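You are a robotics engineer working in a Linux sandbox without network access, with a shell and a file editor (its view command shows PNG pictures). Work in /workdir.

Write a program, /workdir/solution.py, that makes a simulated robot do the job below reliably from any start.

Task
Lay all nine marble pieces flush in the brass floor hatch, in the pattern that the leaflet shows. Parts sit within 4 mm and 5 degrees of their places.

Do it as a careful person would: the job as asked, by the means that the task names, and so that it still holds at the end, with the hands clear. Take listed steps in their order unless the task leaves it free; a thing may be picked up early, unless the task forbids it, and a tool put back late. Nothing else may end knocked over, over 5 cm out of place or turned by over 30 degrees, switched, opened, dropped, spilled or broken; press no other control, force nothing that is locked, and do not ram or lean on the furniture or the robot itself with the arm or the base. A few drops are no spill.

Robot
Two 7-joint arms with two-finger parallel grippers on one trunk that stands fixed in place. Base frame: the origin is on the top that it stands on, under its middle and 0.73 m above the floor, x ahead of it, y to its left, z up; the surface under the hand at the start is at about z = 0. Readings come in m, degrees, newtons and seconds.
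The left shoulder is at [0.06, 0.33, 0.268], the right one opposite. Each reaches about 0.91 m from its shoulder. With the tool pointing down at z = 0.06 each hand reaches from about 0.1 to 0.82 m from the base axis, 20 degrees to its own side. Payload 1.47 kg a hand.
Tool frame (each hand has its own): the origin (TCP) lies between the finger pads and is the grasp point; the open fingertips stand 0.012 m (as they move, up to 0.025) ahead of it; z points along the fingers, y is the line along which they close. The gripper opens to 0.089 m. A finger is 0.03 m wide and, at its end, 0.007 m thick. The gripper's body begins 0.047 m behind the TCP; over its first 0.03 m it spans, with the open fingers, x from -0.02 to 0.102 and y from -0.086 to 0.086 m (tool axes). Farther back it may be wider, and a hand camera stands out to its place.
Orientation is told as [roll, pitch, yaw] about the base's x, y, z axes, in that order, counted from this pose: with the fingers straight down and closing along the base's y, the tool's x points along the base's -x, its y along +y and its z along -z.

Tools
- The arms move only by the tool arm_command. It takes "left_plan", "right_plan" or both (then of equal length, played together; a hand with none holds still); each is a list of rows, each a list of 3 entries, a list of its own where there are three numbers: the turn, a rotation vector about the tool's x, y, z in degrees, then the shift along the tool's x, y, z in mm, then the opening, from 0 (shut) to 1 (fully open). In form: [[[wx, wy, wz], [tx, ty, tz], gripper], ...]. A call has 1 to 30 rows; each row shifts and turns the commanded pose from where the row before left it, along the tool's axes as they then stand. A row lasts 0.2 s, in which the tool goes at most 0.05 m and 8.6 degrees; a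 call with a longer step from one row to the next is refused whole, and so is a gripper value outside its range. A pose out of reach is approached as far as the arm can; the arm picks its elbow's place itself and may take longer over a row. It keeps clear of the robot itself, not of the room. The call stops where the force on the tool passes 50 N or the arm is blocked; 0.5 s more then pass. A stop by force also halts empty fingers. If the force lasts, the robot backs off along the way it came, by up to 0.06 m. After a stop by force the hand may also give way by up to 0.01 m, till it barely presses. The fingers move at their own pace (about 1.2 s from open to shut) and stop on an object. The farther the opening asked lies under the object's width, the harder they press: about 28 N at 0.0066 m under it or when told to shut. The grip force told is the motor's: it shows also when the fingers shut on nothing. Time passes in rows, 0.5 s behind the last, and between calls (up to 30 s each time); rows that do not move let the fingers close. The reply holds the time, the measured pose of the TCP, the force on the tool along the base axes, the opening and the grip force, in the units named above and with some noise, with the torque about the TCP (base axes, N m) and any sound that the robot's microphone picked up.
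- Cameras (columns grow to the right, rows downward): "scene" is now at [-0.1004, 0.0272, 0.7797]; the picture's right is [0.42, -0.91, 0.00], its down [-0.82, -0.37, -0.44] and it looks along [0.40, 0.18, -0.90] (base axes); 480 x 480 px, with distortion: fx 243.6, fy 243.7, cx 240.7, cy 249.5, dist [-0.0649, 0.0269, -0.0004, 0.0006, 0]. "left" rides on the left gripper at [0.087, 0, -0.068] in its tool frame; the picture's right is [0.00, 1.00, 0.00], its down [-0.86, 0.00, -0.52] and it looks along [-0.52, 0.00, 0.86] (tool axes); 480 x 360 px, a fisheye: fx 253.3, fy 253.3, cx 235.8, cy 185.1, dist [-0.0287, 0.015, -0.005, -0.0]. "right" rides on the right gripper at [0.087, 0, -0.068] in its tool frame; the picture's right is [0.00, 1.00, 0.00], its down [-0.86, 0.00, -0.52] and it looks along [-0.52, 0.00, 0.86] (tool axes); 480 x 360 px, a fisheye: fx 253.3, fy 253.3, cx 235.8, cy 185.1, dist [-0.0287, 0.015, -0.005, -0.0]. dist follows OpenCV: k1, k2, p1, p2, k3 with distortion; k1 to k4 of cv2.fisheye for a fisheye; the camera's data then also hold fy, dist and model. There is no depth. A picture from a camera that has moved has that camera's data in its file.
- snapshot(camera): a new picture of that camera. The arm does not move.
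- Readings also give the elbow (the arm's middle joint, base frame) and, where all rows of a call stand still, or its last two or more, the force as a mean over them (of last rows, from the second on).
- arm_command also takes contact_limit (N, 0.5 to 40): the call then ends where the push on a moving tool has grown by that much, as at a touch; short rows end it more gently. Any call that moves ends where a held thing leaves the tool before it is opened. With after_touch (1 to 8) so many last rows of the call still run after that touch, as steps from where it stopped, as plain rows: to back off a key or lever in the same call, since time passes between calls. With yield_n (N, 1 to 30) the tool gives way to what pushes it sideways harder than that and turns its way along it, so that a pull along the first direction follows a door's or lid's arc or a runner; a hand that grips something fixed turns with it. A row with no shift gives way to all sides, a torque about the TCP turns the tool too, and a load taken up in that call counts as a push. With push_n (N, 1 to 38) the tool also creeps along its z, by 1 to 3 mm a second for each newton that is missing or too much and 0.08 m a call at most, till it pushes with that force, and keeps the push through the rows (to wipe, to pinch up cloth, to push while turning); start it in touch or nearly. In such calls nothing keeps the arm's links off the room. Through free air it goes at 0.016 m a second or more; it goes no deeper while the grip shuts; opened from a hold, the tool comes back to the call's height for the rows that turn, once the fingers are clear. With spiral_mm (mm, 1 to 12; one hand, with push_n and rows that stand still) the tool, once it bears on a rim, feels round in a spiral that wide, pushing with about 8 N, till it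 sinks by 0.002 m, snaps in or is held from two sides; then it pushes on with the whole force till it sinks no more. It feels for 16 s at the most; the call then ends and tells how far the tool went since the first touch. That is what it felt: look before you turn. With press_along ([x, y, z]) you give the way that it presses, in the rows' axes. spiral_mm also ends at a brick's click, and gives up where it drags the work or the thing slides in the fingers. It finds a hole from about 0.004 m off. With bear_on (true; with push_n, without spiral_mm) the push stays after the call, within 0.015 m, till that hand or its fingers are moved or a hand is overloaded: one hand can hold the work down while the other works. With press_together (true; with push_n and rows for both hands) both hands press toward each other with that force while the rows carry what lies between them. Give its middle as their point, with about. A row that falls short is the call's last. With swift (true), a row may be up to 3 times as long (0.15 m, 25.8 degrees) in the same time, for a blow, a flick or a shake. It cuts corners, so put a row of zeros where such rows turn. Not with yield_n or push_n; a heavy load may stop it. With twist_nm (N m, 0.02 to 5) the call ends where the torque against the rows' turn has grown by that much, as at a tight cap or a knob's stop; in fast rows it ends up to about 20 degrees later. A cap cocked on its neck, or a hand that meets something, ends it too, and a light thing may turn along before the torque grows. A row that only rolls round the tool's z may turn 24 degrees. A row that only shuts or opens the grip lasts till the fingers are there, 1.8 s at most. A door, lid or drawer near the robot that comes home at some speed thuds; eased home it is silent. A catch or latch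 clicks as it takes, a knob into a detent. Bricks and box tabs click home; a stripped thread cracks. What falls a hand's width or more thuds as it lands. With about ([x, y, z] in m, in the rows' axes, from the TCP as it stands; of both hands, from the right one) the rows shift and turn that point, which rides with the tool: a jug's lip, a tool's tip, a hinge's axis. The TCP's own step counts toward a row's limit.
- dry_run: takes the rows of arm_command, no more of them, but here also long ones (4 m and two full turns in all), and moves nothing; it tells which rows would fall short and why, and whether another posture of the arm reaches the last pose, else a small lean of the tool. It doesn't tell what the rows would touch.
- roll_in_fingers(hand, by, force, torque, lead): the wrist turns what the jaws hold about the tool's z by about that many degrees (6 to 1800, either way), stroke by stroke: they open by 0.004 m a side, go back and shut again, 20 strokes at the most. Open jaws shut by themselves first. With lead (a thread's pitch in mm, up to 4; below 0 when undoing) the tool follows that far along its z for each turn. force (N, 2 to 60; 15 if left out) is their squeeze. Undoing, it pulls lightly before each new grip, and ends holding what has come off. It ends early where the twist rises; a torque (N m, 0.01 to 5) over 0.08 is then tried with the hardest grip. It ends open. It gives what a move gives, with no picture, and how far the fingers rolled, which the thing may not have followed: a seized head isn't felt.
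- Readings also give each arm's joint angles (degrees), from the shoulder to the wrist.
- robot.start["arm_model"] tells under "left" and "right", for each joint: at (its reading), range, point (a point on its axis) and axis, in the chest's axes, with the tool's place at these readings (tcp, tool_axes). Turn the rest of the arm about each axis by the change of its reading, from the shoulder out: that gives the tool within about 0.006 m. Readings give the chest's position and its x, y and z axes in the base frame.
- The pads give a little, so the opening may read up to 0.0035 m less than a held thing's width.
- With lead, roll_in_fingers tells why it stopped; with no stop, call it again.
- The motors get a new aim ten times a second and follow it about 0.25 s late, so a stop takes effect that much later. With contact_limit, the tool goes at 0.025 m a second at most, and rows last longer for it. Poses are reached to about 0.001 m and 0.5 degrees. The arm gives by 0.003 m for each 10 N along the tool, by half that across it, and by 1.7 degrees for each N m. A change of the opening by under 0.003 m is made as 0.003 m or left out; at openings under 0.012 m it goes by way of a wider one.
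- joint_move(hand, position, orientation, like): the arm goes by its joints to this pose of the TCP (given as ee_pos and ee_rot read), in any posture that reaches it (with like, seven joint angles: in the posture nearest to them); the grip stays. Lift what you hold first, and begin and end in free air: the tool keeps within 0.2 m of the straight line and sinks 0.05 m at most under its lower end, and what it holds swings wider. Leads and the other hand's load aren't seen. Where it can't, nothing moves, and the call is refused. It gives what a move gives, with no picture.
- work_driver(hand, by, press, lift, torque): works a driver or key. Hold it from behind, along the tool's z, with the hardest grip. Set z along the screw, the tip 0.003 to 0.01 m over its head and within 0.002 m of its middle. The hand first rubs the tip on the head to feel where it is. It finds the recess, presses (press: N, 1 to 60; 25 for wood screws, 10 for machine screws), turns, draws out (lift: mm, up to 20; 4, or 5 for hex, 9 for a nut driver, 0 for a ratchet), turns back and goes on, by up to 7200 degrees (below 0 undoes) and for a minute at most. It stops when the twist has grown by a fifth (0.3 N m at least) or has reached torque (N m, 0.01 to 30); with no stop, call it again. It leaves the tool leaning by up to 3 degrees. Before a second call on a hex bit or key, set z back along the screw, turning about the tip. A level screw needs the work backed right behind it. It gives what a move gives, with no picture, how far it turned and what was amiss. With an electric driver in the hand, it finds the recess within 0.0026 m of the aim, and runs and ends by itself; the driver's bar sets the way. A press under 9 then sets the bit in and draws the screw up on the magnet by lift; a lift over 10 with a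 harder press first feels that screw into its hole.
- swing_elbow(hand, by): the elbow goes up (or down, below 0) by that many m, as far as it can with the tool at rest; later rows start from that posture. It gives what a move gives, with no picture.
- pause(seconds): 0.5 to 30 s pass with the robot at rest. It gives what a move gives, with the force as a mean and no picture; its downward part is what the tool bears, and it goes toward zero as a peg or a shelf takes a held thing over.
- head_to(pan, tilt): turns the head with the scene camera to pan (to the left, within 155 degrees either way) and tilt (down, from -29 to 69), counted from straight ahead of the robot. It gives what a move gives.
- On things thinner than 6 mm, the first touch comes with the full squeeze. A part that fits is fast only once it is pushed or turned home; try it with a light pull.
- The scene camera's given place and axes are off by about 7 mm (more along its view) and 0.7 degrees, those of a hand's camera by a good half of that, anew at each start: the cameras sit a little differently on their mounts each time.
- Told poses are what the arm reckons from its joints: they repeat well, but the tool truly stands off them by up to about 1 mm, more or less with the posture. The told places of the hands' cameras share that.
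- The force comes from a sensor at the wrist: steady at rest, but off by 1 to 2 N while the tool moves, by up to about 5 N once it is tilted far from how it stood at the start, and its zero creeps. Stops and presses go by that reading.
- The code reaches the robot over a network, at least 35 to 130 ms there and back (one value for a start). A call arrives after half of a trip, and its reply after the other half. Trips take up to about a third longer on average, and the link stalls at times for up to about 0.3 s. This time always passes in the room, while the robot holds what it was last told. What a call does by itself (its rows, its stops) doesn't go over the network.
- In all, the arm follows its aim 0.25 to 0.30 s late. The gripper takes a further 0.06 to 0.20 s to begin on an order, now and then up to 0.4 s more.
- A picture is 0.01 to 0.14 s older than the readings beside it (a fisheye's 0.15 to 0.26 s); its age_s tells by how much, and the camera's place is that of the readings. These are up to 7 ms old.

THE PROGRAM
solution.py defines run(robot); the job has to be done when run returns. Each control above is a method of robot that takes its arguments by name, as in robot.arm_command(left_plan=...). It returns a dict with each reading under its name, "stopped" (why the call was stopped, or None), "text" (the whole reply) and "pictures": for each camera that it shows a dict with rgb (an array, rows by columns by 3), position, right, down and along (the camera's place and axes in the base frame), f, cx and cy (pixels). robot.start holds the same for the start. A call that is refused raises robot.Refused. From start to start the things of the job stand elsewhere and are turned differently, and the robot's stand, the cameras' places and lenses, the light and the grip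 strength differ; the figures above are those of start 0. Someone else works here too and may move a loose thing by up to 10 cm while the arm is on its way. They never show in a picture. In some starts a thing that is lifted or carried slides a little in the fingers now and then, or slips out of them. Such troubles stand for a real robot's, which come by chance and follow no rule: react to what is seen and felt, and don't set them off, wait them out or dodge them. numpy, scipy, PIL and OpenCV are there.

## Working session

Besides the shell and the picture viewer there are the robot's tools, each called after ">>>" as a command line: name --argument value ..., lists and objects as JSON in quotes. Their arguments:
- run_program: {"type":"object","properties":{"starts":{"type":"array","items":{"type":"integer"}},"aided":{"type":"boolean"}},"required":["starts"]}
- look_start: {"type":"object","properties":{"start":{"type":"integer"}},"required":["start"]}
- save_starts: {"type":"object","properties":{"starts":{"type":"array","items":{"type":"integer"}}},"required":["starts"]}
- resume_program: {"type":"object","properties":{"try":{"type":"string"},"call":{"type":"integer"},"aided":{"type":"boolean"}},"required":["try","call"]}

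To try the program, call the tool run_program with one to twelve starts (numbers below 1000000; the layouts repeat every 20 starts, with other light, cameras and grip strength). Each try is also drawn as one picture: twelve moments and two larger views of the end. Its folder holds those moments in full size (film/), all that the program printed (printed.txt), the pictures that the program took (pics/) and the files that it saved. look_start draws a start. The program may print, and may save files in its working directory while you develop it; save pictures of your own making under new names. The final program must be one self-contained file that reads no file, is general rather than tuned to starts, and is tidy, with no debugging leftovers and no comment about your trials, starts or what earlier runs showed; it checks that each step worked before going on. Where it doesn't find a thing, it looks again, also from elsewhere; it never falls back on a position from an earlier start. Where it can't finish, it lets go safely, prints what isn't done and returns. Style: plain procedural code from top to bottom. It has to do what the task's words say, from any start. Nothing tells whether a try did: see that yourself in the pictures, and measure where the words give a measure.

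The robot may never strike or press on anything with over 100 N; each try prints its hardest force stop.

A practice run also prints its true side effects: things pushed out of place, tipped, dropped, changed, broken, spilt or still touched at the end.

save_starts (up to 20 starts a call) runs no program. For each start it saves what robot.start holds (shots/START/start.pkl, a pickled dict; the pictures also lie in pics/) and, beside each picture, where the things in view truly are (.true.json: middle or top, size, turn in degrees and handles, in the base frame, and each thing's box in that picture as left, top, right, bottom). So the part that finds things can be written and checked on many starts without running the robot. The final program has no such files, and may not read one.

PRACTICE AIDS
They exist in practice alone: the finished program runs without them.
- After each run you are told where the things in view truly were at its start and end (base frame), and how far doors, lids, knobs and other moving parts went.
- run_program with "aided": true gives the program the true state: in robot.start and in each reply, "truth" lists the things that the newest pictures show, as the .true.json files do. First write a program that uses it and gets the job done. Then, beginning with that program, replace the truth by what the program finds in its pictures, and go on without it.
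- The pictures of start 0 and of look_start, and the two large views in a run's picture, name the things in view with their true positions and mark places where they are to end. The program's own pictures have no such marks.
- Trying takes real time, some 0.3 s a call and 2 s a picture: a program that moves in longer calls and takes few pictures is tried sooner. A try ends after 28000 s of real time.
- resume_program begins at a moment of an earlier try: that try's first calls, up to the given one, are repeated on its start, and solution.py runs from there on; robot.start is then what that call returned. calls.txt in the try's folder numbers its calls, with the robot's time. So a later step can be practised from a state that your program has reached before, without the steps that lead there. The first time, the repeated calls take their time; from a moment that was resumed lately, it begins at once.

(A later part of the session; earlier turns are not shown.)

```bash
cd /workdir && ls && wc -l src/* && cat src/a_geom.py src/b_fit.py
```

```text
__pycache__
build.sh
cam.py
dev.py
dims.py
hooks.py
pics
probe_base.py
runs
shots
solution.py
src
start0
t1.py
t2.py
t3.py
v
watch.py
   86 src/a_geom.py
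  220 src/b_fit.py
  149 src/c_find.py
  224 src/d_move.py
   85 src/e_survey.py
  295 src/f_handle.py
 1059 total
"""Lays the nine marble pieces in the brass floor hatch, in the leaflet's order and pattern.

Lengths are in metres, angles in degrees, poses are 4 x 4 matrices in the base frame.
"""
import cv2
import numpy as np
from scipy.spatial.transform import Rotation

MM = 0.001
THICK = 16 * MM
RIM_TOP = 22 * MM
RIM_OUTER = 81 * MM
RIM_INNER = 76 * MM
STRIP = MM * np.array([[-74.3, -12.2], [74.3, -12.2], [49.9, 12.2], [-49.9, 12.2]])
TILE = MM * np.array([[24.7, 24.7], [-24.7, 24.7], [-24.7, -6.0], [-6.0, -24.7], [24.7, -24.7]])
SQUARE = np.array([[1.0, 1.0], [-1.0, 1.0], [-1.0, -1.0], [1.0, -1.0]])
OUTLINE = {"strip": STRIP, "white": TILE, "black": TILE, "diamond": 13.1 * MM * SQUARE}


# ---------------------------------------------------------------- poses and outlines

def pose(x=0.0, y=0.0, z=0.0, yaw=0.0, pitch=0.0, roll=0.0):
    T = np.eye(4)
    T[:3, :3] = Rotation.from_euler("xyz", [roll, pitch, yaw], degrees=True).as_matrix()
    T[:3, 3] = x, y, z
    return T


def nudge(step):
    """The pose of a shift (first three numbers) and a rotation vector in radians (last three)."""
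    T = np.eye(4)
    T[:3, :3] = Rotation.from_rotvec(step[3:]).as_matrix()
    T[:3, 3] = step[:3]
    return T


def step_of(T):
    return np.concatenate([T[:3, 3], Rotation.from_matrix(T[:3, :3]).as_rotvec()])


def inverse(T):
    return np.linalg.inv(T)


def apply(T, points):
    return points @ T[:3, :3].T + T[:3, 3]


def unit(v):
    return v / np.maximum(np.linalg.norm(v, axis=-1, keepdims=True), 1e-12)


def wrap(angle, period=360):
    return (angle + period / 2) % period - period / 2


def yaw_of(T):
    return np.degrees(np.arctan2(T[1, 0], T[0, 0]))


def tilt_of(T):
    return np.degrees(np.arccos(min(1.0, abs(T[2, 2]))))


def at_height(outline, z):
    return np.column_stack([outline, np.full(len(outline), z)])


def corners(kind):
    return np.vstack([at_height(OUTLINE[kind], z) for z in (THICK / 2, -THICK / 2)])


def side_normals(outline):
    along = unit(np.roll(outline, -1, 0) - outline)
    return np.column_stack([along[:, 1], -along[:, 0]])


def along_outline(outline, spacing, margin=0.0):
    """Evenly spaced points on a closed outline, each with the number of its side."""
    points, sides = [], []
    for i, (a, b) in enumerate(zip(outline, np.roll(outline, -1, 0))):
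        length = np.linalg.norm(b - a)
        count = max(3, int(length / spacing))
        points.append(a + np.linspace(margin, length - margin, count)[:, None] * (b - a) / length)
        sides += [i] * count
    return np.vstack(points), np.array(sides)


# ---------------------------------------------------------------- edge models

def edge_ring(outline, z, face, spacing, inward=False):
    """Rows of (point, direction, normal of the level face, normal of the side face) round an outline."""
    points, sides = along_outline(outline, spacing, 2.5 * MM)
    normal = at_height(side_normals(outline)[sides], 0.0)
    level = np.tile([0.0, 0.0, face], (len(points), 1))
    return np.stack([at_height(points, z), np.cross([0, 0, 1], normal), level, -normal if inward else normal], 1)


def piece_edges(kind):
    spacing = {"strip": 4 * MM, "diamond": 2 * MM}.get(kind, 3 * MM)
    return np.vstack([edge_ring(OUTLINE[kind], face * THICK / 2, face, spacing) for face in (1, -1)])


EDGES = {kind: piece_edges(kind) for kind in OUTLINE}
EDGES["hatch"] = np.vstack([edge_ring(RIM_OUTER * SQUARE, 0.0, 1, 5 * MM),
                            edge_ring(RIM_INNER * SQUARE, 0.0, 1, 5 * MM, inward=True),
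                            edge_ring(RIM_OUTER * SQUARE, -RIM_TOP, -1, 10 * MM)])


# ---------------------------------------------------------------- pictures

def to_pixels(view, points):
    """Projects base frame points through the view's lens."""
    local = (points - view["pose"][:3, 3]) @ view["pose"][:3, :3]
    x, y, z = local[..., 0], local[..., 1], local[..., 2]
    k = view["dist"]
    if view["model"] == "fisheye":
        radius = np.maximum(np.hypot(x, y), 1e-9)
        angle = np.arctan2(radius, z)
        a2 = angle * angle
        scale = angle * (1 + a2 * (k[0] + a2 * (k[1] + a2 * (k[2] + a2 * k[3])))) / radius
        u, v = x * scale, y * scale
    else:
        a, b = x / np.maximum(z, 1e-3), y / np.maximum(z, 1e-3)
        r2 = a * a + b * b
        scale = 1 + r2 * (k[0] + r2 * (k[1] + r2 * k[4]))
        u = a * scale + 2 * k[2] * a * b + k[3] * (r2 + 2 * a * a)
        v = b * scale + 2 * k[3] * a * b + k[2] * (r2 + 2 * b * b)
    return np.stack([view["f"] * u + view["cx"], view["fy"] * v + view["cy"]], -1)


def sample(image, pixels, how=cv2.INTER_LINEAR):
    flat = np.clip(pixels, -999, 9999).astype(np.float32).reshape(len(pixels), -1, 2)
    return cv2.remap(image, flat, None, how).reshape(pixels.shape[:-1] + image.shape[2:])


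def cover(view, points, margin=3):
    """The view with the convex body spanned by the points blanked out."""
    pairs = points[:, None, None] + np.linspace(0, 1, 5)[:, None] * (points[None, :, None] - points[:, None, None])
    hull = cv2.convexHull(np.round(to_pixels(view, pairs.reshape(-1, 3))).astype(np.int32))
    clear = view["clear"].copy()
    cv2.fillConvexPoly(clear, hull, 0)
    cv2.polylines(clear, [hull], True, 0, 2 * margin)
    return dict(view, clear=clear)


def fingertip_reach(width):
    """How far the fingertips stand ahead of the TCP; the jaws swing on 55 mm links."""
    return np.sqrt((55 * MM) ** 2 - ((width - 19 * MM) / 2) ** 2) - 30 * MM


def box(xs, ys, zs):
    return np.array([[x, y, z] for x in xs for y in ys for z in zs])


def finger_boxes(width):
    """Boxes in the tool frame round each finger's pad and round its knuckle."""
    tip, boxes = fingertip_reach(width), []
    for side in (1, -1):
        inner = side * width / 2
        boxes.append(box([-16 * MM, 16 * MM], [inner, inner + side * 8 * MM], [tip, tip - 40 * MM]))
        boxes.append(np.vstack([box([-18 * MM, 18 * MM], [inner, inner + side * 16 * MM], [tip - 30 * MM]),
                                box([-20 * MM, 20 * MM], [side * 15 * MM, inner + side * 50 * MM], [-47 * MM])]))
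    return boxes


def make_view(picture, mount=np.eye(4), tool=None, width=None):
    """A picture with its camera's pose and a mask of the pixels that show the room."""
    camera = np.eye(4)
    camera[:3, :3] = Rotation.from_matrix(np.column_stack([picture[k] for k in ("right", "down", "along")])).as_matrix()
    camera[:3, 3] = picture["position"]
    rows, columns = picture["rgb"].shape[:2]
    clear = np.zeros((rows, columns), np.uint8)
    clear[4:-4, 4:-4] = 1
    view = {key: picture[key] for key in ("f", "fy", "cx", "cy", "dist", "model")}
    view.update(pose=camera @ mount, image=picture["rgb"].astype(np.float32), clear=clear, tool=tool)
    if tool is not None:
        v, u = np.mgrid[:rows, :columns]
        clear[(np.hypot(u - view["cx"], v - view["cy"]) > 245) | (v > rows - 30)] = 0
        for body in finger_boxes(width):
            view = cover(view, apply(tool, body), 4)
    return view


# ---------------------------------------------------------------- fitting a model to edges

PROFILE_STEP = 0.5


def trace(view, edges, T, reach):
    """Looks across each visible model edge.

    Gives the edge strength at offsets of -reach to reach pixels, and how many pixels the edge
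    moves for a small step of the model's pose and of the camera's pose.
    """
    points = apply(T, edges[:, 0])
    to_eye = unit(view["pose"][:3, 3] - points) @ T[:3, :3]
    level, side = (to_eye * edges[:, 2]).sum(1), (to_eye * edges[:, 3]).sum(1)
    pixels = to_pixels(view, points)
    seen = ((level > 0) | (side > 0.12)) & (sample(view["clear"], pixels[:, None], cv2.INTER_NEAREST)[:, 0] > 0)
    if not seen.any():
        return np.zeros((0, int(2 * reach / PROFILE_STEP) + 1)), np.zeros((0, 6)), np.zeros((0, 6)), edges[:0]
    points, pixels, edges = points[seen], pixels[seen], edges[seen]
    slope = np.stack([to_pixels(view, points + 1e-4 * axis) - pixels for axis in T[:3, :3].T], 2) / 1e-4
    tangent = unit(np.einsum("nij,nj->ni", slope, edges[:, 1]))
    normal = tangent[:, ::-1] * [1, -1]
    offsets = np.arange(-reach - 1, reach + 1.01, PROFILE_STEP)
    grid = (pixels[:, None, None] + offsets[:, None, None] * normal[:, None, None]
            + np.arange(-2, 3)[:, None] * tangent[:, None, None])
    colour = np.sqrt(np.maximum(sample(view["image"], grid, cv2.INTER_CUBIC).mean(2), 0) + 10)
    strength = np.linalg.norm(colour[:, 4:] - colour[:, :-4], axis=2)
    pull = np.einsum("ni,nij->nj", normal, slope)
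    by_model = np.hstack([pull, np.cross(edges[:, 0], pull)])
    in_camera = inverse(view["pose"]) @ T
    pull = pull @ in_camera[:3, :3].T
    by_camera = -np.hstack([pull, np.cross(apply(in_camera, edges[:, 0]), pull)])
    return strength, by_model, by_camera, edges


def peaks(strength):
    """The strength at its local maxima, and their offsets in pixels."""
    before, middle, after = strength[:, :-2], strength[:, 1:-1], strength[:, 2:]
    height = np.where((middle >= before) & (middle > after), middle, 0.0)
    fine = 0.5 * (before - after) / np.minimum(before - 2 * middle + after, -1e-6)
    offset = (np.arange(middle.shape[1]) - middle.shape[1] // 2 + np.clip(fine, -1, 1)) * PROFILE_STEP
    return height, offset


def weight_of(height):
    """Counts a clear edge as 1 and grain as 0."""
    return height ** 2 / (height ** 2 + 0.6 ** 2)


def nearest_edges(strength):
    """For each profile the offset of the edge that belongs to it, and how clear that edge is."""
    height, offset = peaks(strength)
    best = np.argmax(weight_of(height) * np.exp(-offset ** 2 / 4.5), 1)
    rows = np.arange(len(best))
    return offset[rows, best], weight_of(height[rows, best])


def search_step(traces, spread, pixel_tolerance, random):
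    """The pose step, among many drawn within the spread, that lays most of the model on edges."""
    height, _ = peaks(np.vstack([t[0] for t in traces]))
    slopes = np.vstack([t[1] for t in traces])
    bins = np.arange(height.shape[1])
    bell = np.exp(-0.5 * ((bins[:, None] - bins) * PROFILE_STEP / pixel_tolerance) ** 2)
    reward = np.pad((weight_of(height)[:, None, :] * bell).max(2), ((0, 0), (1, 1)))
    rows = np.arange(len(reward))

    def score(steps):
        columns = np.rint(steps @ slopes.T / PROFILE_STEP).astype(int) + reward.shape[1] // 2
        return reward[rows, np.clip(columns, 0, reward.shape[1] - 1)].mean(1) - 0.002 * ((steps / spread) ** 2).sum(1)

    steps = random.normal(size=(1500, 6)) * spread
    steps[0] = 0
    for scale in (0.5, 0.35, 0.25, 0.15, 0.1, 0.05):
        best = steps[np.argsort(-score(steps))[:40]]
        scatter = random.normal(size=(600, 6)) * spread * scale * (random.random((600, 6)) < 0.6)
        steps = np.vstack([best, np.repeat(best, 15, 0) + scatter])
    return steps[np.argmax(score(steps))]


def fit(views, edges, guess, doubt):
    """Fits a model to the views, from a guess with that doubt along and about the model's three axes.

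    Gives the pose and the share of the model's visible edges that the pictures bear out.
    """
    spread = np.concatenate([doubt[:3], np.radians(doubt[3:])]) + 1e-6
    random = np.random.default_rng(0)
    T = guess
    for scale, tolerance in ((1.0, 1.5), (0.4, 0.9)):
        slopes = np.vstack([trace(view, edges, T, 1)[1] for view in views])
        if len(slopes) < 12:
            return guess, 0.0
        reach = int(np.clip(3 * np.linalg.norm(slopes * spread * scale, axis=1).mean(), 3, 30))
        T = T @ nudge(search_step([trace(view, edges, T, reach) for view in views], spread * scale, tolerance, random))
    for _ in range(6):
        traces = [trace(view, edges, T, 3) for view in views]
        slopes = np.vstack([t[1] for t in traces])
        if len(slopes) < 12:
            return guess, 0.0
        offset, clarity = nearest_edges(np.vstack([t[0] for t in traces]))
        weight = clarity / (1 + (offset / 0.6) ** 2)
        drift = step_of(inverse(guess) @ T)
        T = T @ nudge(np.linalg.solve(slopes.T * weight @ slopes + np.diag(1 / spread ** 2),
                                      slopes.T @ (weight * offset) - drift / spread ** 2))
    return T, float(np.mean(clarity * np.exp(-offset ** 2 / 2)))


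def fit_mount(views, hatch):
    """Finds how a hand camera truly sits on its mount from several views of the hatch."""
    own = [fit([view], EDGES["hatch"], hatch, [4 * MM, 4 * MM, 4 * MM, 0.3, 0.3, 1]) for view in views]
    usable = [(view, T) for view, (T, support) in zip(views, own) if support > 0.4]
    if len(usable) < 3:
        return None
    rows, wanted = [], []
    for view, T in usable:
        strength, by_model, by_camera, _ = trace(view, EDGES["hatch"], T, 3)
        offset, clarity = nearest_edges(strength)
        weight = np.sqrt(clarity / (1 + (offset / 0.6) ** 2))
        rows.append(np.hstack([by_model, by_camera]) * weight[:, None])
        wanted.append((offset + by_model @ step_of(inverse(hatch) @ T)) * weight)
    spread = np.array([0.02, 0.02, 0.5 * MM, 1e-5, 1e-5, 0.1] + [4 * MM] * 3 + [0.007] * 3)
    step = np.linalg.lstsq(np.vstack(rows + [np.diag(3 / spread)]), np.concatenate(wanted + [np.zeros(12)]), rcond=None)[0]
    return nudge(step[6:]), hatch @ nudge(step[:6])
```

```bash
cd /workdir && cat src/c_find.py src/d_move.py
```

```text
# ---------------------------------------------------------------- finding things

WORKSPACE = np.array([[0.0, -0.5], [0.64, 0.72]])
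CELL = 2 * MM
LEAFLET = np.array([[0.0, 0.21, 0.0], [0.0, -0.21, 0.0], [0.135, -0.21, 0.265], [0.135, 0.21, 0.265]])


def likeness(kind, rgb):
    """A value that is higher by 1 or more on a thing of this kind than on what lies round it."""
    tone = np.sqrt(np.maximum(rgb, 0) + 10)
    if kind == "hatch":
        return (tone[..., 1] - tone[..., 2]) / 1.5
    if kind == "white":
        return tone.min(-1) / 1.3
    if kind == "black":
        return -tone.max(-1) / 1.3
    return (tone[..., 0] - tone[..., 1]) / 0.8


def probes(kind):
    """Pairs of points just inside and just outside the outline of a kind."""
    outline = RIM_OUTER * SQUARE if kind == "hatch" else OUTLINE[kind]
    spacing, gap = {"hatch": (20 * MM, 5 * MM), "strip": (10 * MM, 3 * MM)}.get(kind, (8 * MM, 3 * MM))
    points, sides = along_outline(outline, spacing, 5 * MM)
    normals = side_normals(outline)[sides]
    return at_height(points - gap * normals, 0.0), at_height(points + gap * normals, 0.0)


def contrast(view, kind, T):
    """The share of a piece's outline along which the view shows the right step in colour."""
    inner, outer = (to_pixels(view, apply(T, p + [0, 0, THICK / 2]))[:, None] for p in probes(kind))
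    seen = (sample(view["clear"], inner, cv2.INTER_NEAREST) & sample(view["clear"], outer, cv2.INTER_NEAREST)) > 0
    step = likeness(kind, sample(view["image"], inner)) - likeness(kind, sample(view["image"], outer))
    return float(np.mean(np.clip(step, -0.5, 1) * seen))


def candidates(view, kind, count, area=WORKSPACE):
    """The places in the area where the view, seen from above, looks most like the kind: (score, x, y, yaw)."""
    pad = 64
    xs, ys = (np.arange(low - pad * CELL, high + pad * CELL, CELL) for low, high in area.T)
    pixels = to_pixels(view, np.stack(np.broadcast_arrays(xs[:, None], ys, RIM_TOP), -1))
    seen = sample(view["clear"], pixels, cv2.INTER_NEAREST) > 0
    value = np.where(seen, likeness(kind, sample(view["image"], pixels)), np.nan).astype(np.float32)
    shape = (len(xs) - 2 * pad, len(ys) - 2 * pad)
    best, best_yaw = np.zeros(shape, np.float32), np.zeros(shape)
    period, step = {"hatch": (90, 3), "strip": (360, 4), "diamond": (90, 15)}.get(kind, (360, 10))
    for yaw in range(0, period, step):
        inner, outer = (np.rint(apply(pose(yaw=yaw), p)[:, :2] / CELL).astype(int) + pad for p in probes(kind))
        score = np.zeros(shape, np.float32)
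        for (a, b), (c, d) in zip(inner, outer):
            difference = value[a:a + shape[0], b:b + shape[1]] - value[c:c + shape[0], d:d + shape[1]]
            score += np.clip(cv2.patchNaNs(difference, 0.0), -0.5, 1)
        best_yaw[score > best] = yaw
        best = np.maximum(best, score)
    best = cv2.GaussianBlur(best / len(inner), (0, 0), 0.7)
    found = []
    for _ in range(count):
        i, j = np.unravel_index(np.argmax(best), shape)
        if best[i, j] > 0.45:
            found.append((float(best[i, j]), xs[i + pad], ys[j + pad], best_yaw[i, j]))
        cv2.circle(best, (int(j), int(i)), 14, 0, -1)
    return found


def find_hatch(view):
    """The pose of the middle of the hatch's rim, with its x axis as near to straight ahead as may be."""
    for score, x, y, yaw in candidates(view, "hatch", 1):
        if score > 0.6:
            return pose(x, y, RIM_TOP, wrap(yaw, 90))
    return None


def find_leaflet(view):
    """The pose of the middle of the leaflet's foot, from the pale sheet's outline round its drawings."""
    along, up = np.linspace(0.05, 0.95, 9), LEAFLET[3] - LEAFLET[0]
    spots = [(u, v) for u in along for v in (0, 1)] + [(u, v) for u in (0, 1) for v in along]
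    outward = np.array([[(u == 1) - 1.0 * (u == 0), (v == 1) - 1.0 * (v == 0)] for u, v in spots]) * [0.02, 0.03]
    inner, outer = (LEAFLET[0] + (np.array(spots) + sign * outward) @ [LEAFLET[1] - LEAFLET[0], up] for sign in (-0.6, 1))
    drawings = LEAFLET[0] + np.array([[u, v] for u in (0.14, 0.38, 0.62, 0.86) for v in (0.2, 0.62)]) @ [
        LEAFLET[1] - LEAFLET[0], up]
    tone = np.sqrt(view["image"] + 10)
    bright = tone.sum(2)
    warm = cv2.GaussianBlur(tone[..., 0] - tone[..., 2], (0, 0), 2)
    warm -= np.median(warm)
    feet = np.array([[x, y, 0] for x in np.arange(0.3, 0.75, 0.006) for y in np.arange(-0.3, 0.6, 0.008)])
    best = (0.45, None)
    for yaw in range(-36, 37, 3):
        spots_in, spots_out, spots_drawn = (to_pixels(view, feet[:, None] + apply(pose(yaw=yaw), p))
                                            for p in (inner, outer, drawings))
        score = 0.7 * np.clip((sample(bright, spots_in) - sample(bright, spots_out)) / 3, -0.5, 1).mean(1)
        score += 0.3 * np.clip(sample(warm, spots_drawn), 0, 1).mean(1)
        if score.max() > best[0]:
            best = (score.max(), pose(*feet[np.argmax(score)], yaw))
    return best[1]


def level_pose(T, z):
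    return pose(T[0, 3], T[1, 3], z, yaw_of(T))


def fit_piece(views, kind, guess, shift=3 * MM, any_way_round=False):
    """Fits a loose piece, which may lie flat or lean on something. Gives its pose and support."""
    turns = {"strip": (0, 180), "diamond": (0,)}.get(kind, (0, 90, 180, 270)) if any_way_round else (0,)
    leaning = [shift, shift, 3 * MM, 10, 4, 2] if kind == "strip" else [shift, shift, 3 * MM, 9, 9, 5]
    fits = [fit(views, EDGES[kind], guess @ pose(yaw=turn), leaning) for turn in turns]
    T, support = max(fits, key=lambda f: f[1])
    T, support = max((T, support), fit(views, EDGES[kind], T, leaning), key=lambda f: f[1])
    if tilt_of(T) < 9:
        flat, flat_support = fit(views, EDGES[kind], level_pose(T, T[2, 3]), [MM, MM, MM, 0, 0, 1])
        if flat_support > support - 0.04:
            return flat, max(support, flat_support)
    return T, support


def gap_between(a, b):
    """The width of the gap between two convex outlines; below 0 where they overlap."""
    def beyond(first, second):
        normals = side_normals(first)
        return ((second @ normals.T).min(0) - (first * normals).sum(1)).max()
    return max(beyond(a, b), beyond(b, a))


def footprint(kind, T):
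    outline = apply(T, at_height(OUTLINE[kind], 0.0))[:, :2]
    return outline if T[2, 2] > 0 else outline[::-1]


def find_pieces(views, kind, count, taken, area=WORKSPACE):
    """Up to count pieces of a kind, best first, that do not coincide with any of the taken (kind, pose)."""
    guesses = []
    for score, x, y, yaw in sorted((c for view in views for c in candidates(view, kind, count + 5, area)), reverse=True):
        guess = pose(x, y, RIM_TOP - THICK / 2, yaw)
        if not any(np.hypot(*(guess - other)[:2, 3]) < 8 * MM for other in guesses + [T for k, T in taken if k == kind]):
            guesses.append(guess)
    scored = []
    for guess in guesses[:2 * count + 4]:
        T, support = fit_piece(views, kind, guess, 4 * MM, any_way_round=True)
        colour = max(contrast(view, kind, T) for view in views)
        if support > 0.6 and colour > 0.55 and -2 * MM < T[2, 3] < 50 * MM:
            scored.append((support + colour, T))
    found = []
    for _, T in sorted(scored, key=lambda s: -s[0]):
        others = taken + [(kind, other) for other in found]
        if all(gap_between(footprint(kind, T), footprint(k, other)) > -6 * MM or T[2, 3] > other[2, 3] + 7 * MM
               for k, other in others):
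            found.append(T)
    return found[:count]


# ---------------------------------------------------------------- moving the hands

SIDE = {"left": 1, "right": -1}
SHOULDER = {hand: np.array([0.06, 0.33 * side, 0.268]) for hand, side in SIDE.items()}
DOWN = np.diag([-1.0, 1.0, -1.0, 1.0])
FULL_OPENING = 89 * MM

# What the program knows: the last reading, each hand's commanded pose, opening and camera mount,
# the poses of the hatch and the leaflet, the loose pieces and the laid ones.
known = {}


def reading(hand, name):
    return known["reading"][hand + "_" + name]


def tool_pose(hand):
    roll, pitch, yaw = reading(hand, "ee_rot")
    return pose(*reading(hand, "ee_pos"), yaw, pitch, roll) @ DOWN


def upright(x, y, z, heading, lean=0.0):
    """A tool pose pointing down; with lean the camera's side rises."""
    return pose(x, y, z, heading, lean) @ DOWN


def heading_of(tool):
    return yaw_of(tool @ DOWN)


def raised(T, by):
    return pose(z=by) @ T


def backed_off(tool, by):
    return tool @ pose(z=-by)


def bearing(hand, tool):
    x, y = tool[:2, 3] - SHOULDER[hand][:2]
    return np.degrees(np.arctan2(y, x))


def wrist_angle(hand, tool):
    """Where the wrist stands in its one turn of travel, from 0 to 360."""
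    return (heading_of(tool) - bearing(hand, tool)) % 360


def interpolate(hand, waypoints, step=40 * MM, turn_step=8.0):
    """Poses from the commanded pose through the waypoints, turning the way round that the wrist allows."""
    path = [known["aim"][hand]]
    wrist = 180 + SIDE[hand] * reading(hand, "joint angles")[6]
    wrist += wrap(wrist_angle(hand, path[0]) - wrist)
    for goal in waypoints:
        start = path[-1]
        turn = wrap(heading_of(goal) - heading_of(start))
        wrist += turn - wrap(bearing(hand, goal) - bearing(hand, start))
        detour = 360 * (int(wrist < -12) - int(wrist > 372))
        turn, wrist = turn + detour, wrist + detour
        lean = step_of(inverse(pose(yaw=turn) @ start) @ goal) * [0, 0, 0, 1, 1, 1]
        distance = np.linalg.norm(goal[:3, 3] - start[:3, 3])
        count = int(np.ceil(max(distance / step, (abs(turn) + np.degrees(np.linalg.norm(lean))) / turn_step) - 1e-6))
        for share in np.arange(1, count + 1) / max(count, 1):
            T = pose(yaw=turn * share) @ start @ nudge(lean * share)
            T[:3, 3] = start[:3, 3] + share * (goal[:3, 3] - start[:3, 3])
            path.append(T)
    return path


def rows_of(path, opening):
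    steps = [step_of(inverse(a) @ b) for a, b in zip(path, path[1:])]
    grip = float(np.clip(opening / FULL_OPENING, 0, 1))
    return [[np.degrees(s[3:]).tolist(), (s[:3] / MM).tolist(), grip] for s in steps]


def move(robot, hand, waypoints, opening=None, step=40 * MM, settle=0, **limits):
    """Moves through the waypoints and rests for settle rows. Tells whether the hand got there unhindered."""
    if opening is not None:
        known["opening"][hand] = opening
    path = interpolate(hand, waypoints, step)
    path += [path[-1]] * settle
    for first in range(0, len(path) - 1, 30):
        part = path[first:first + 31]
        known["reading"] = robot.arm_command(**{hand + "_plan": rows_of(part, known["opening"][hand])}, **limits)
        known["aim"][hand], now = part[-1], tool_pose(hand)
        if known["reading"]["stopped"]:
            passed = [a @ nudge(step_of(inverse(a) @ b) * share)
                      for a, b in zip(part, part[1:]) for share in np.linspace(0, 1, 21)]
            known["aim"][hand] = min(passed, key=lambda T: mismatch(T, now))
        if mismatch(known["aim"][hand], now) > 5 * MM:
            known["aim"][hand] = now
            return False
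        if known["reading"]["stopped"]:
            return False
    return True


def mismatch(a, b):
    """How far two poses are apart, with a turn counted at an arm of 0.1 m."""
    step = step_of(inverse(a) @ b)
    return np.linalg.norm(step[:3]) + 0.1 * np.linalg.norm(step[3:])


def creep(robot, hand, waypoints, force=2.5):
    """Moves slowly and stops at a light touch. Tells whether nothing was touched."""
    return move(robot, hand, waypoints, step=1.5 * MM, contact_limit=force)


def set_opening(robot, hand, opening):
    move(robot, hand, [], opening, settle=1)
    return reading(hand, "gripper_width")


def in_reach(robot, hand, waypoints):
    path = interpolate(hand, waypoints, 80 * MM, 30.0)
    if len(path) > 31:
        path = interpolate(hand, waypoints, 300 * MM, 90.0)
    if len(path) < 2:
        return True
    try:
        return "fall short" not in robot.dry_run(**{hand + "_plan": rows_of(path, known["opening"][hand])})["text"]
    except robot.Refused:
        return False


def look(robot, hand):
    picture = robot.snapshot(camera=hand)["pictures"][hand]
    return make_view(picture, known["mount"][hand], tool_pose(hand), reading(hand, "gripper_width"))


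def look_from_head(robot):
    return make_view(robot.snapshot(camera="scene")["pictures"]["scene"])


def park(robot, hand):
    """Takes the hand up and out to its own side, with the elbow upright."""
    rest = upright(0.22, 0.58 * SIDE[hand], 0.34, 180 + 30 * SIDE[hand])
    if mismatch(tool_pose(hand), rest) < 10 * MM:
        return
    move(robot, hand, [raised(known["aim"][hand], max(0.0, 0.33 - known["aim"][hand][2, 3]))])
    side = SIDE[hand]
    like = [-side * bearing(hand, rest), -35, 0, 135, 0, 80, side * (wrist_angle(hand, rest) - 180)]
    try:
        known["reading"] = robot.joint_move(hand=hand, position=rest[:3, 3].tolist(),
                                            orientation=[0, 0, float(heading_of(rest))], like=[float(a) for a in like])
        known["aim"][hand] = rest if mismatch(tool_pose(hand), rest) < 5 * MM else tool_pose(hand)
    except robot.Refused:
        move(robot, hand, [upright(0.33, 0.33 * side, 0.34, 90 * side), rest])


def take_turn(robot, hand):
    """Makes room for this hand, and brings it forward if it is parked."""
    park(robot, "left" if hand == "right" else "right")
    if SIDE[hand] * known["aim"][hand][1, 3] > 0.55 and known["aim"][hand][2, 3] > 0.3:
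        move(robot, hand, [upright(0.32, 0.3 * SIDE[hand], 0.3, 90 * SIDE[hand])])


# ---------------------------------------------------------------- keeping clear

def lattice(xs, ys, zs, spacing):
    return box(*(np.linspace(a, b, 2 + int(abs(b - a) / spacing)) for a, b in (xs, ys, zs)))


# The gripper's knuckles, its camera and the wrist, as points in the tool frame.
HAND_BODY = np.vstack([lattice((-0.02, 0.02), (-0.086, 0.086), (-0.047, -0.11), 0.03),
                       lattice((0.02, 0.105), (-0.04, 0.04), (-0.047, -0.12), 0.03),
                       lattice((-0.045, 0.045), (-0.05, 0.05), (-0.11, -0.3), 0.05)])
# The arms' feet and the head's post, as (x, y, radius).
COLUMNS = np.array([[0.06, 0.33, 0.066], [0.06, -0.33, 0.066], [0.0, 0.0, 0.05]])


def distance_to(points, outline, T, bottom, top):
    """How far the points keep from a prism on the outline; below 0 where one is inside."""
    local = apply(inverse(T), points)
    normals = side_normals(outline)
    beside = (local[:, :2] @ normals.T - (outline * normals).sum(1)).max(1)
    return np.maximum(beside, np.maximum(bottom - local[:, 2], local[:, 2] - top)).min()


def room_by_leaflet(points):
    if known["leaflet"] is None:
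        return 0.47 - points[:, 0].max()
    section = np.array([[0.0, 0.0], [0.193, 0.0], LEAFLET[2, ::2]])
    return distance_to(points, section, known["leaflet"] @ pose(roll=90), -0.21, 0.21)


def room_by_robot(points):
    return (np.linalg.norm(points[:, None, :2] - COLUMNS[:, :2], axis=2) - COLUMNS[:, 2]).min()


def room_by_pieces(points, pieces):
    """How far the points keep from the pieces (kind, pose) and from the hatch's walls."""
    wall = np.array([[RIM_OUTER, RIM_OUTER], [RIM_INNER, RIM_OUTER], [RIM_INNER, -RIM_OUTER], [RIM_OUTER, -RIM_OUTER]])
    room = [distance_to(points, wall, known["hatch"] @ pose(yaw=yaw), -RIM_TOP, 0.0) for yaw in (0, 90, 180, 270)]
    return min(room + [distance_to(points, OUTLINE[kind], T, -THICK / 2, THICK / 2) for kind, T in pieces])


def room_in_reach(hand, tool):
    """How far the wrist keeps from the arm's folded and stretched limits."""
    wrist = tool[:3, 3] - 0.247 * tool[:3, 2] - SHOULDER[hand]
    span = np.hypot(np.hypot(*wrist[:2]) - 0.076, wrist[2])
    return min(span - 0.095, 0.645 - span)


def travel(robot, hand, goal, height, load=np.zeros((0, 3)), onward=()):
    """Goes to the goal by the first route, at that height or more, that is clear and in reach.

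    The load is what the hand holds, as points in the tool frame; the onward poses have to be in reach too.
    """
    start, body = known["aim"][hand], np.vstack([HAND_BODY, load])
    ends = min(room_by_leaflet(apply(T, body)) for T in (start, goal))
    middle = (start[:3, 3] + goal[:3, 3]) / 2
    spots = [None, (0.3, start[1, 3]), (0.3, middle[1]), (0.26, middle[1]), (0.27, 0.05)]
    for level in (height, max(height, 0.15), 0.3):
        up, over = (raised(T, max(0.0, level - T[2, 3])) for T in (start, goal))
        for spot in spots:
            via = [] if spot is None else [upright(*spot, up[2, 3], heading_of(T)) for T in (start, goal)]
            route = [up] + via + [over, goal]
            room = min(room_by_leaflet(apply(T, body)) for T in interpolate(hand, route))
            if room > min(25 * MM, ends - 2 * MM) and in_reach(robot, hand, route + list(onward)):
                return move(robot, hand, route, settle=1)
    return False
```

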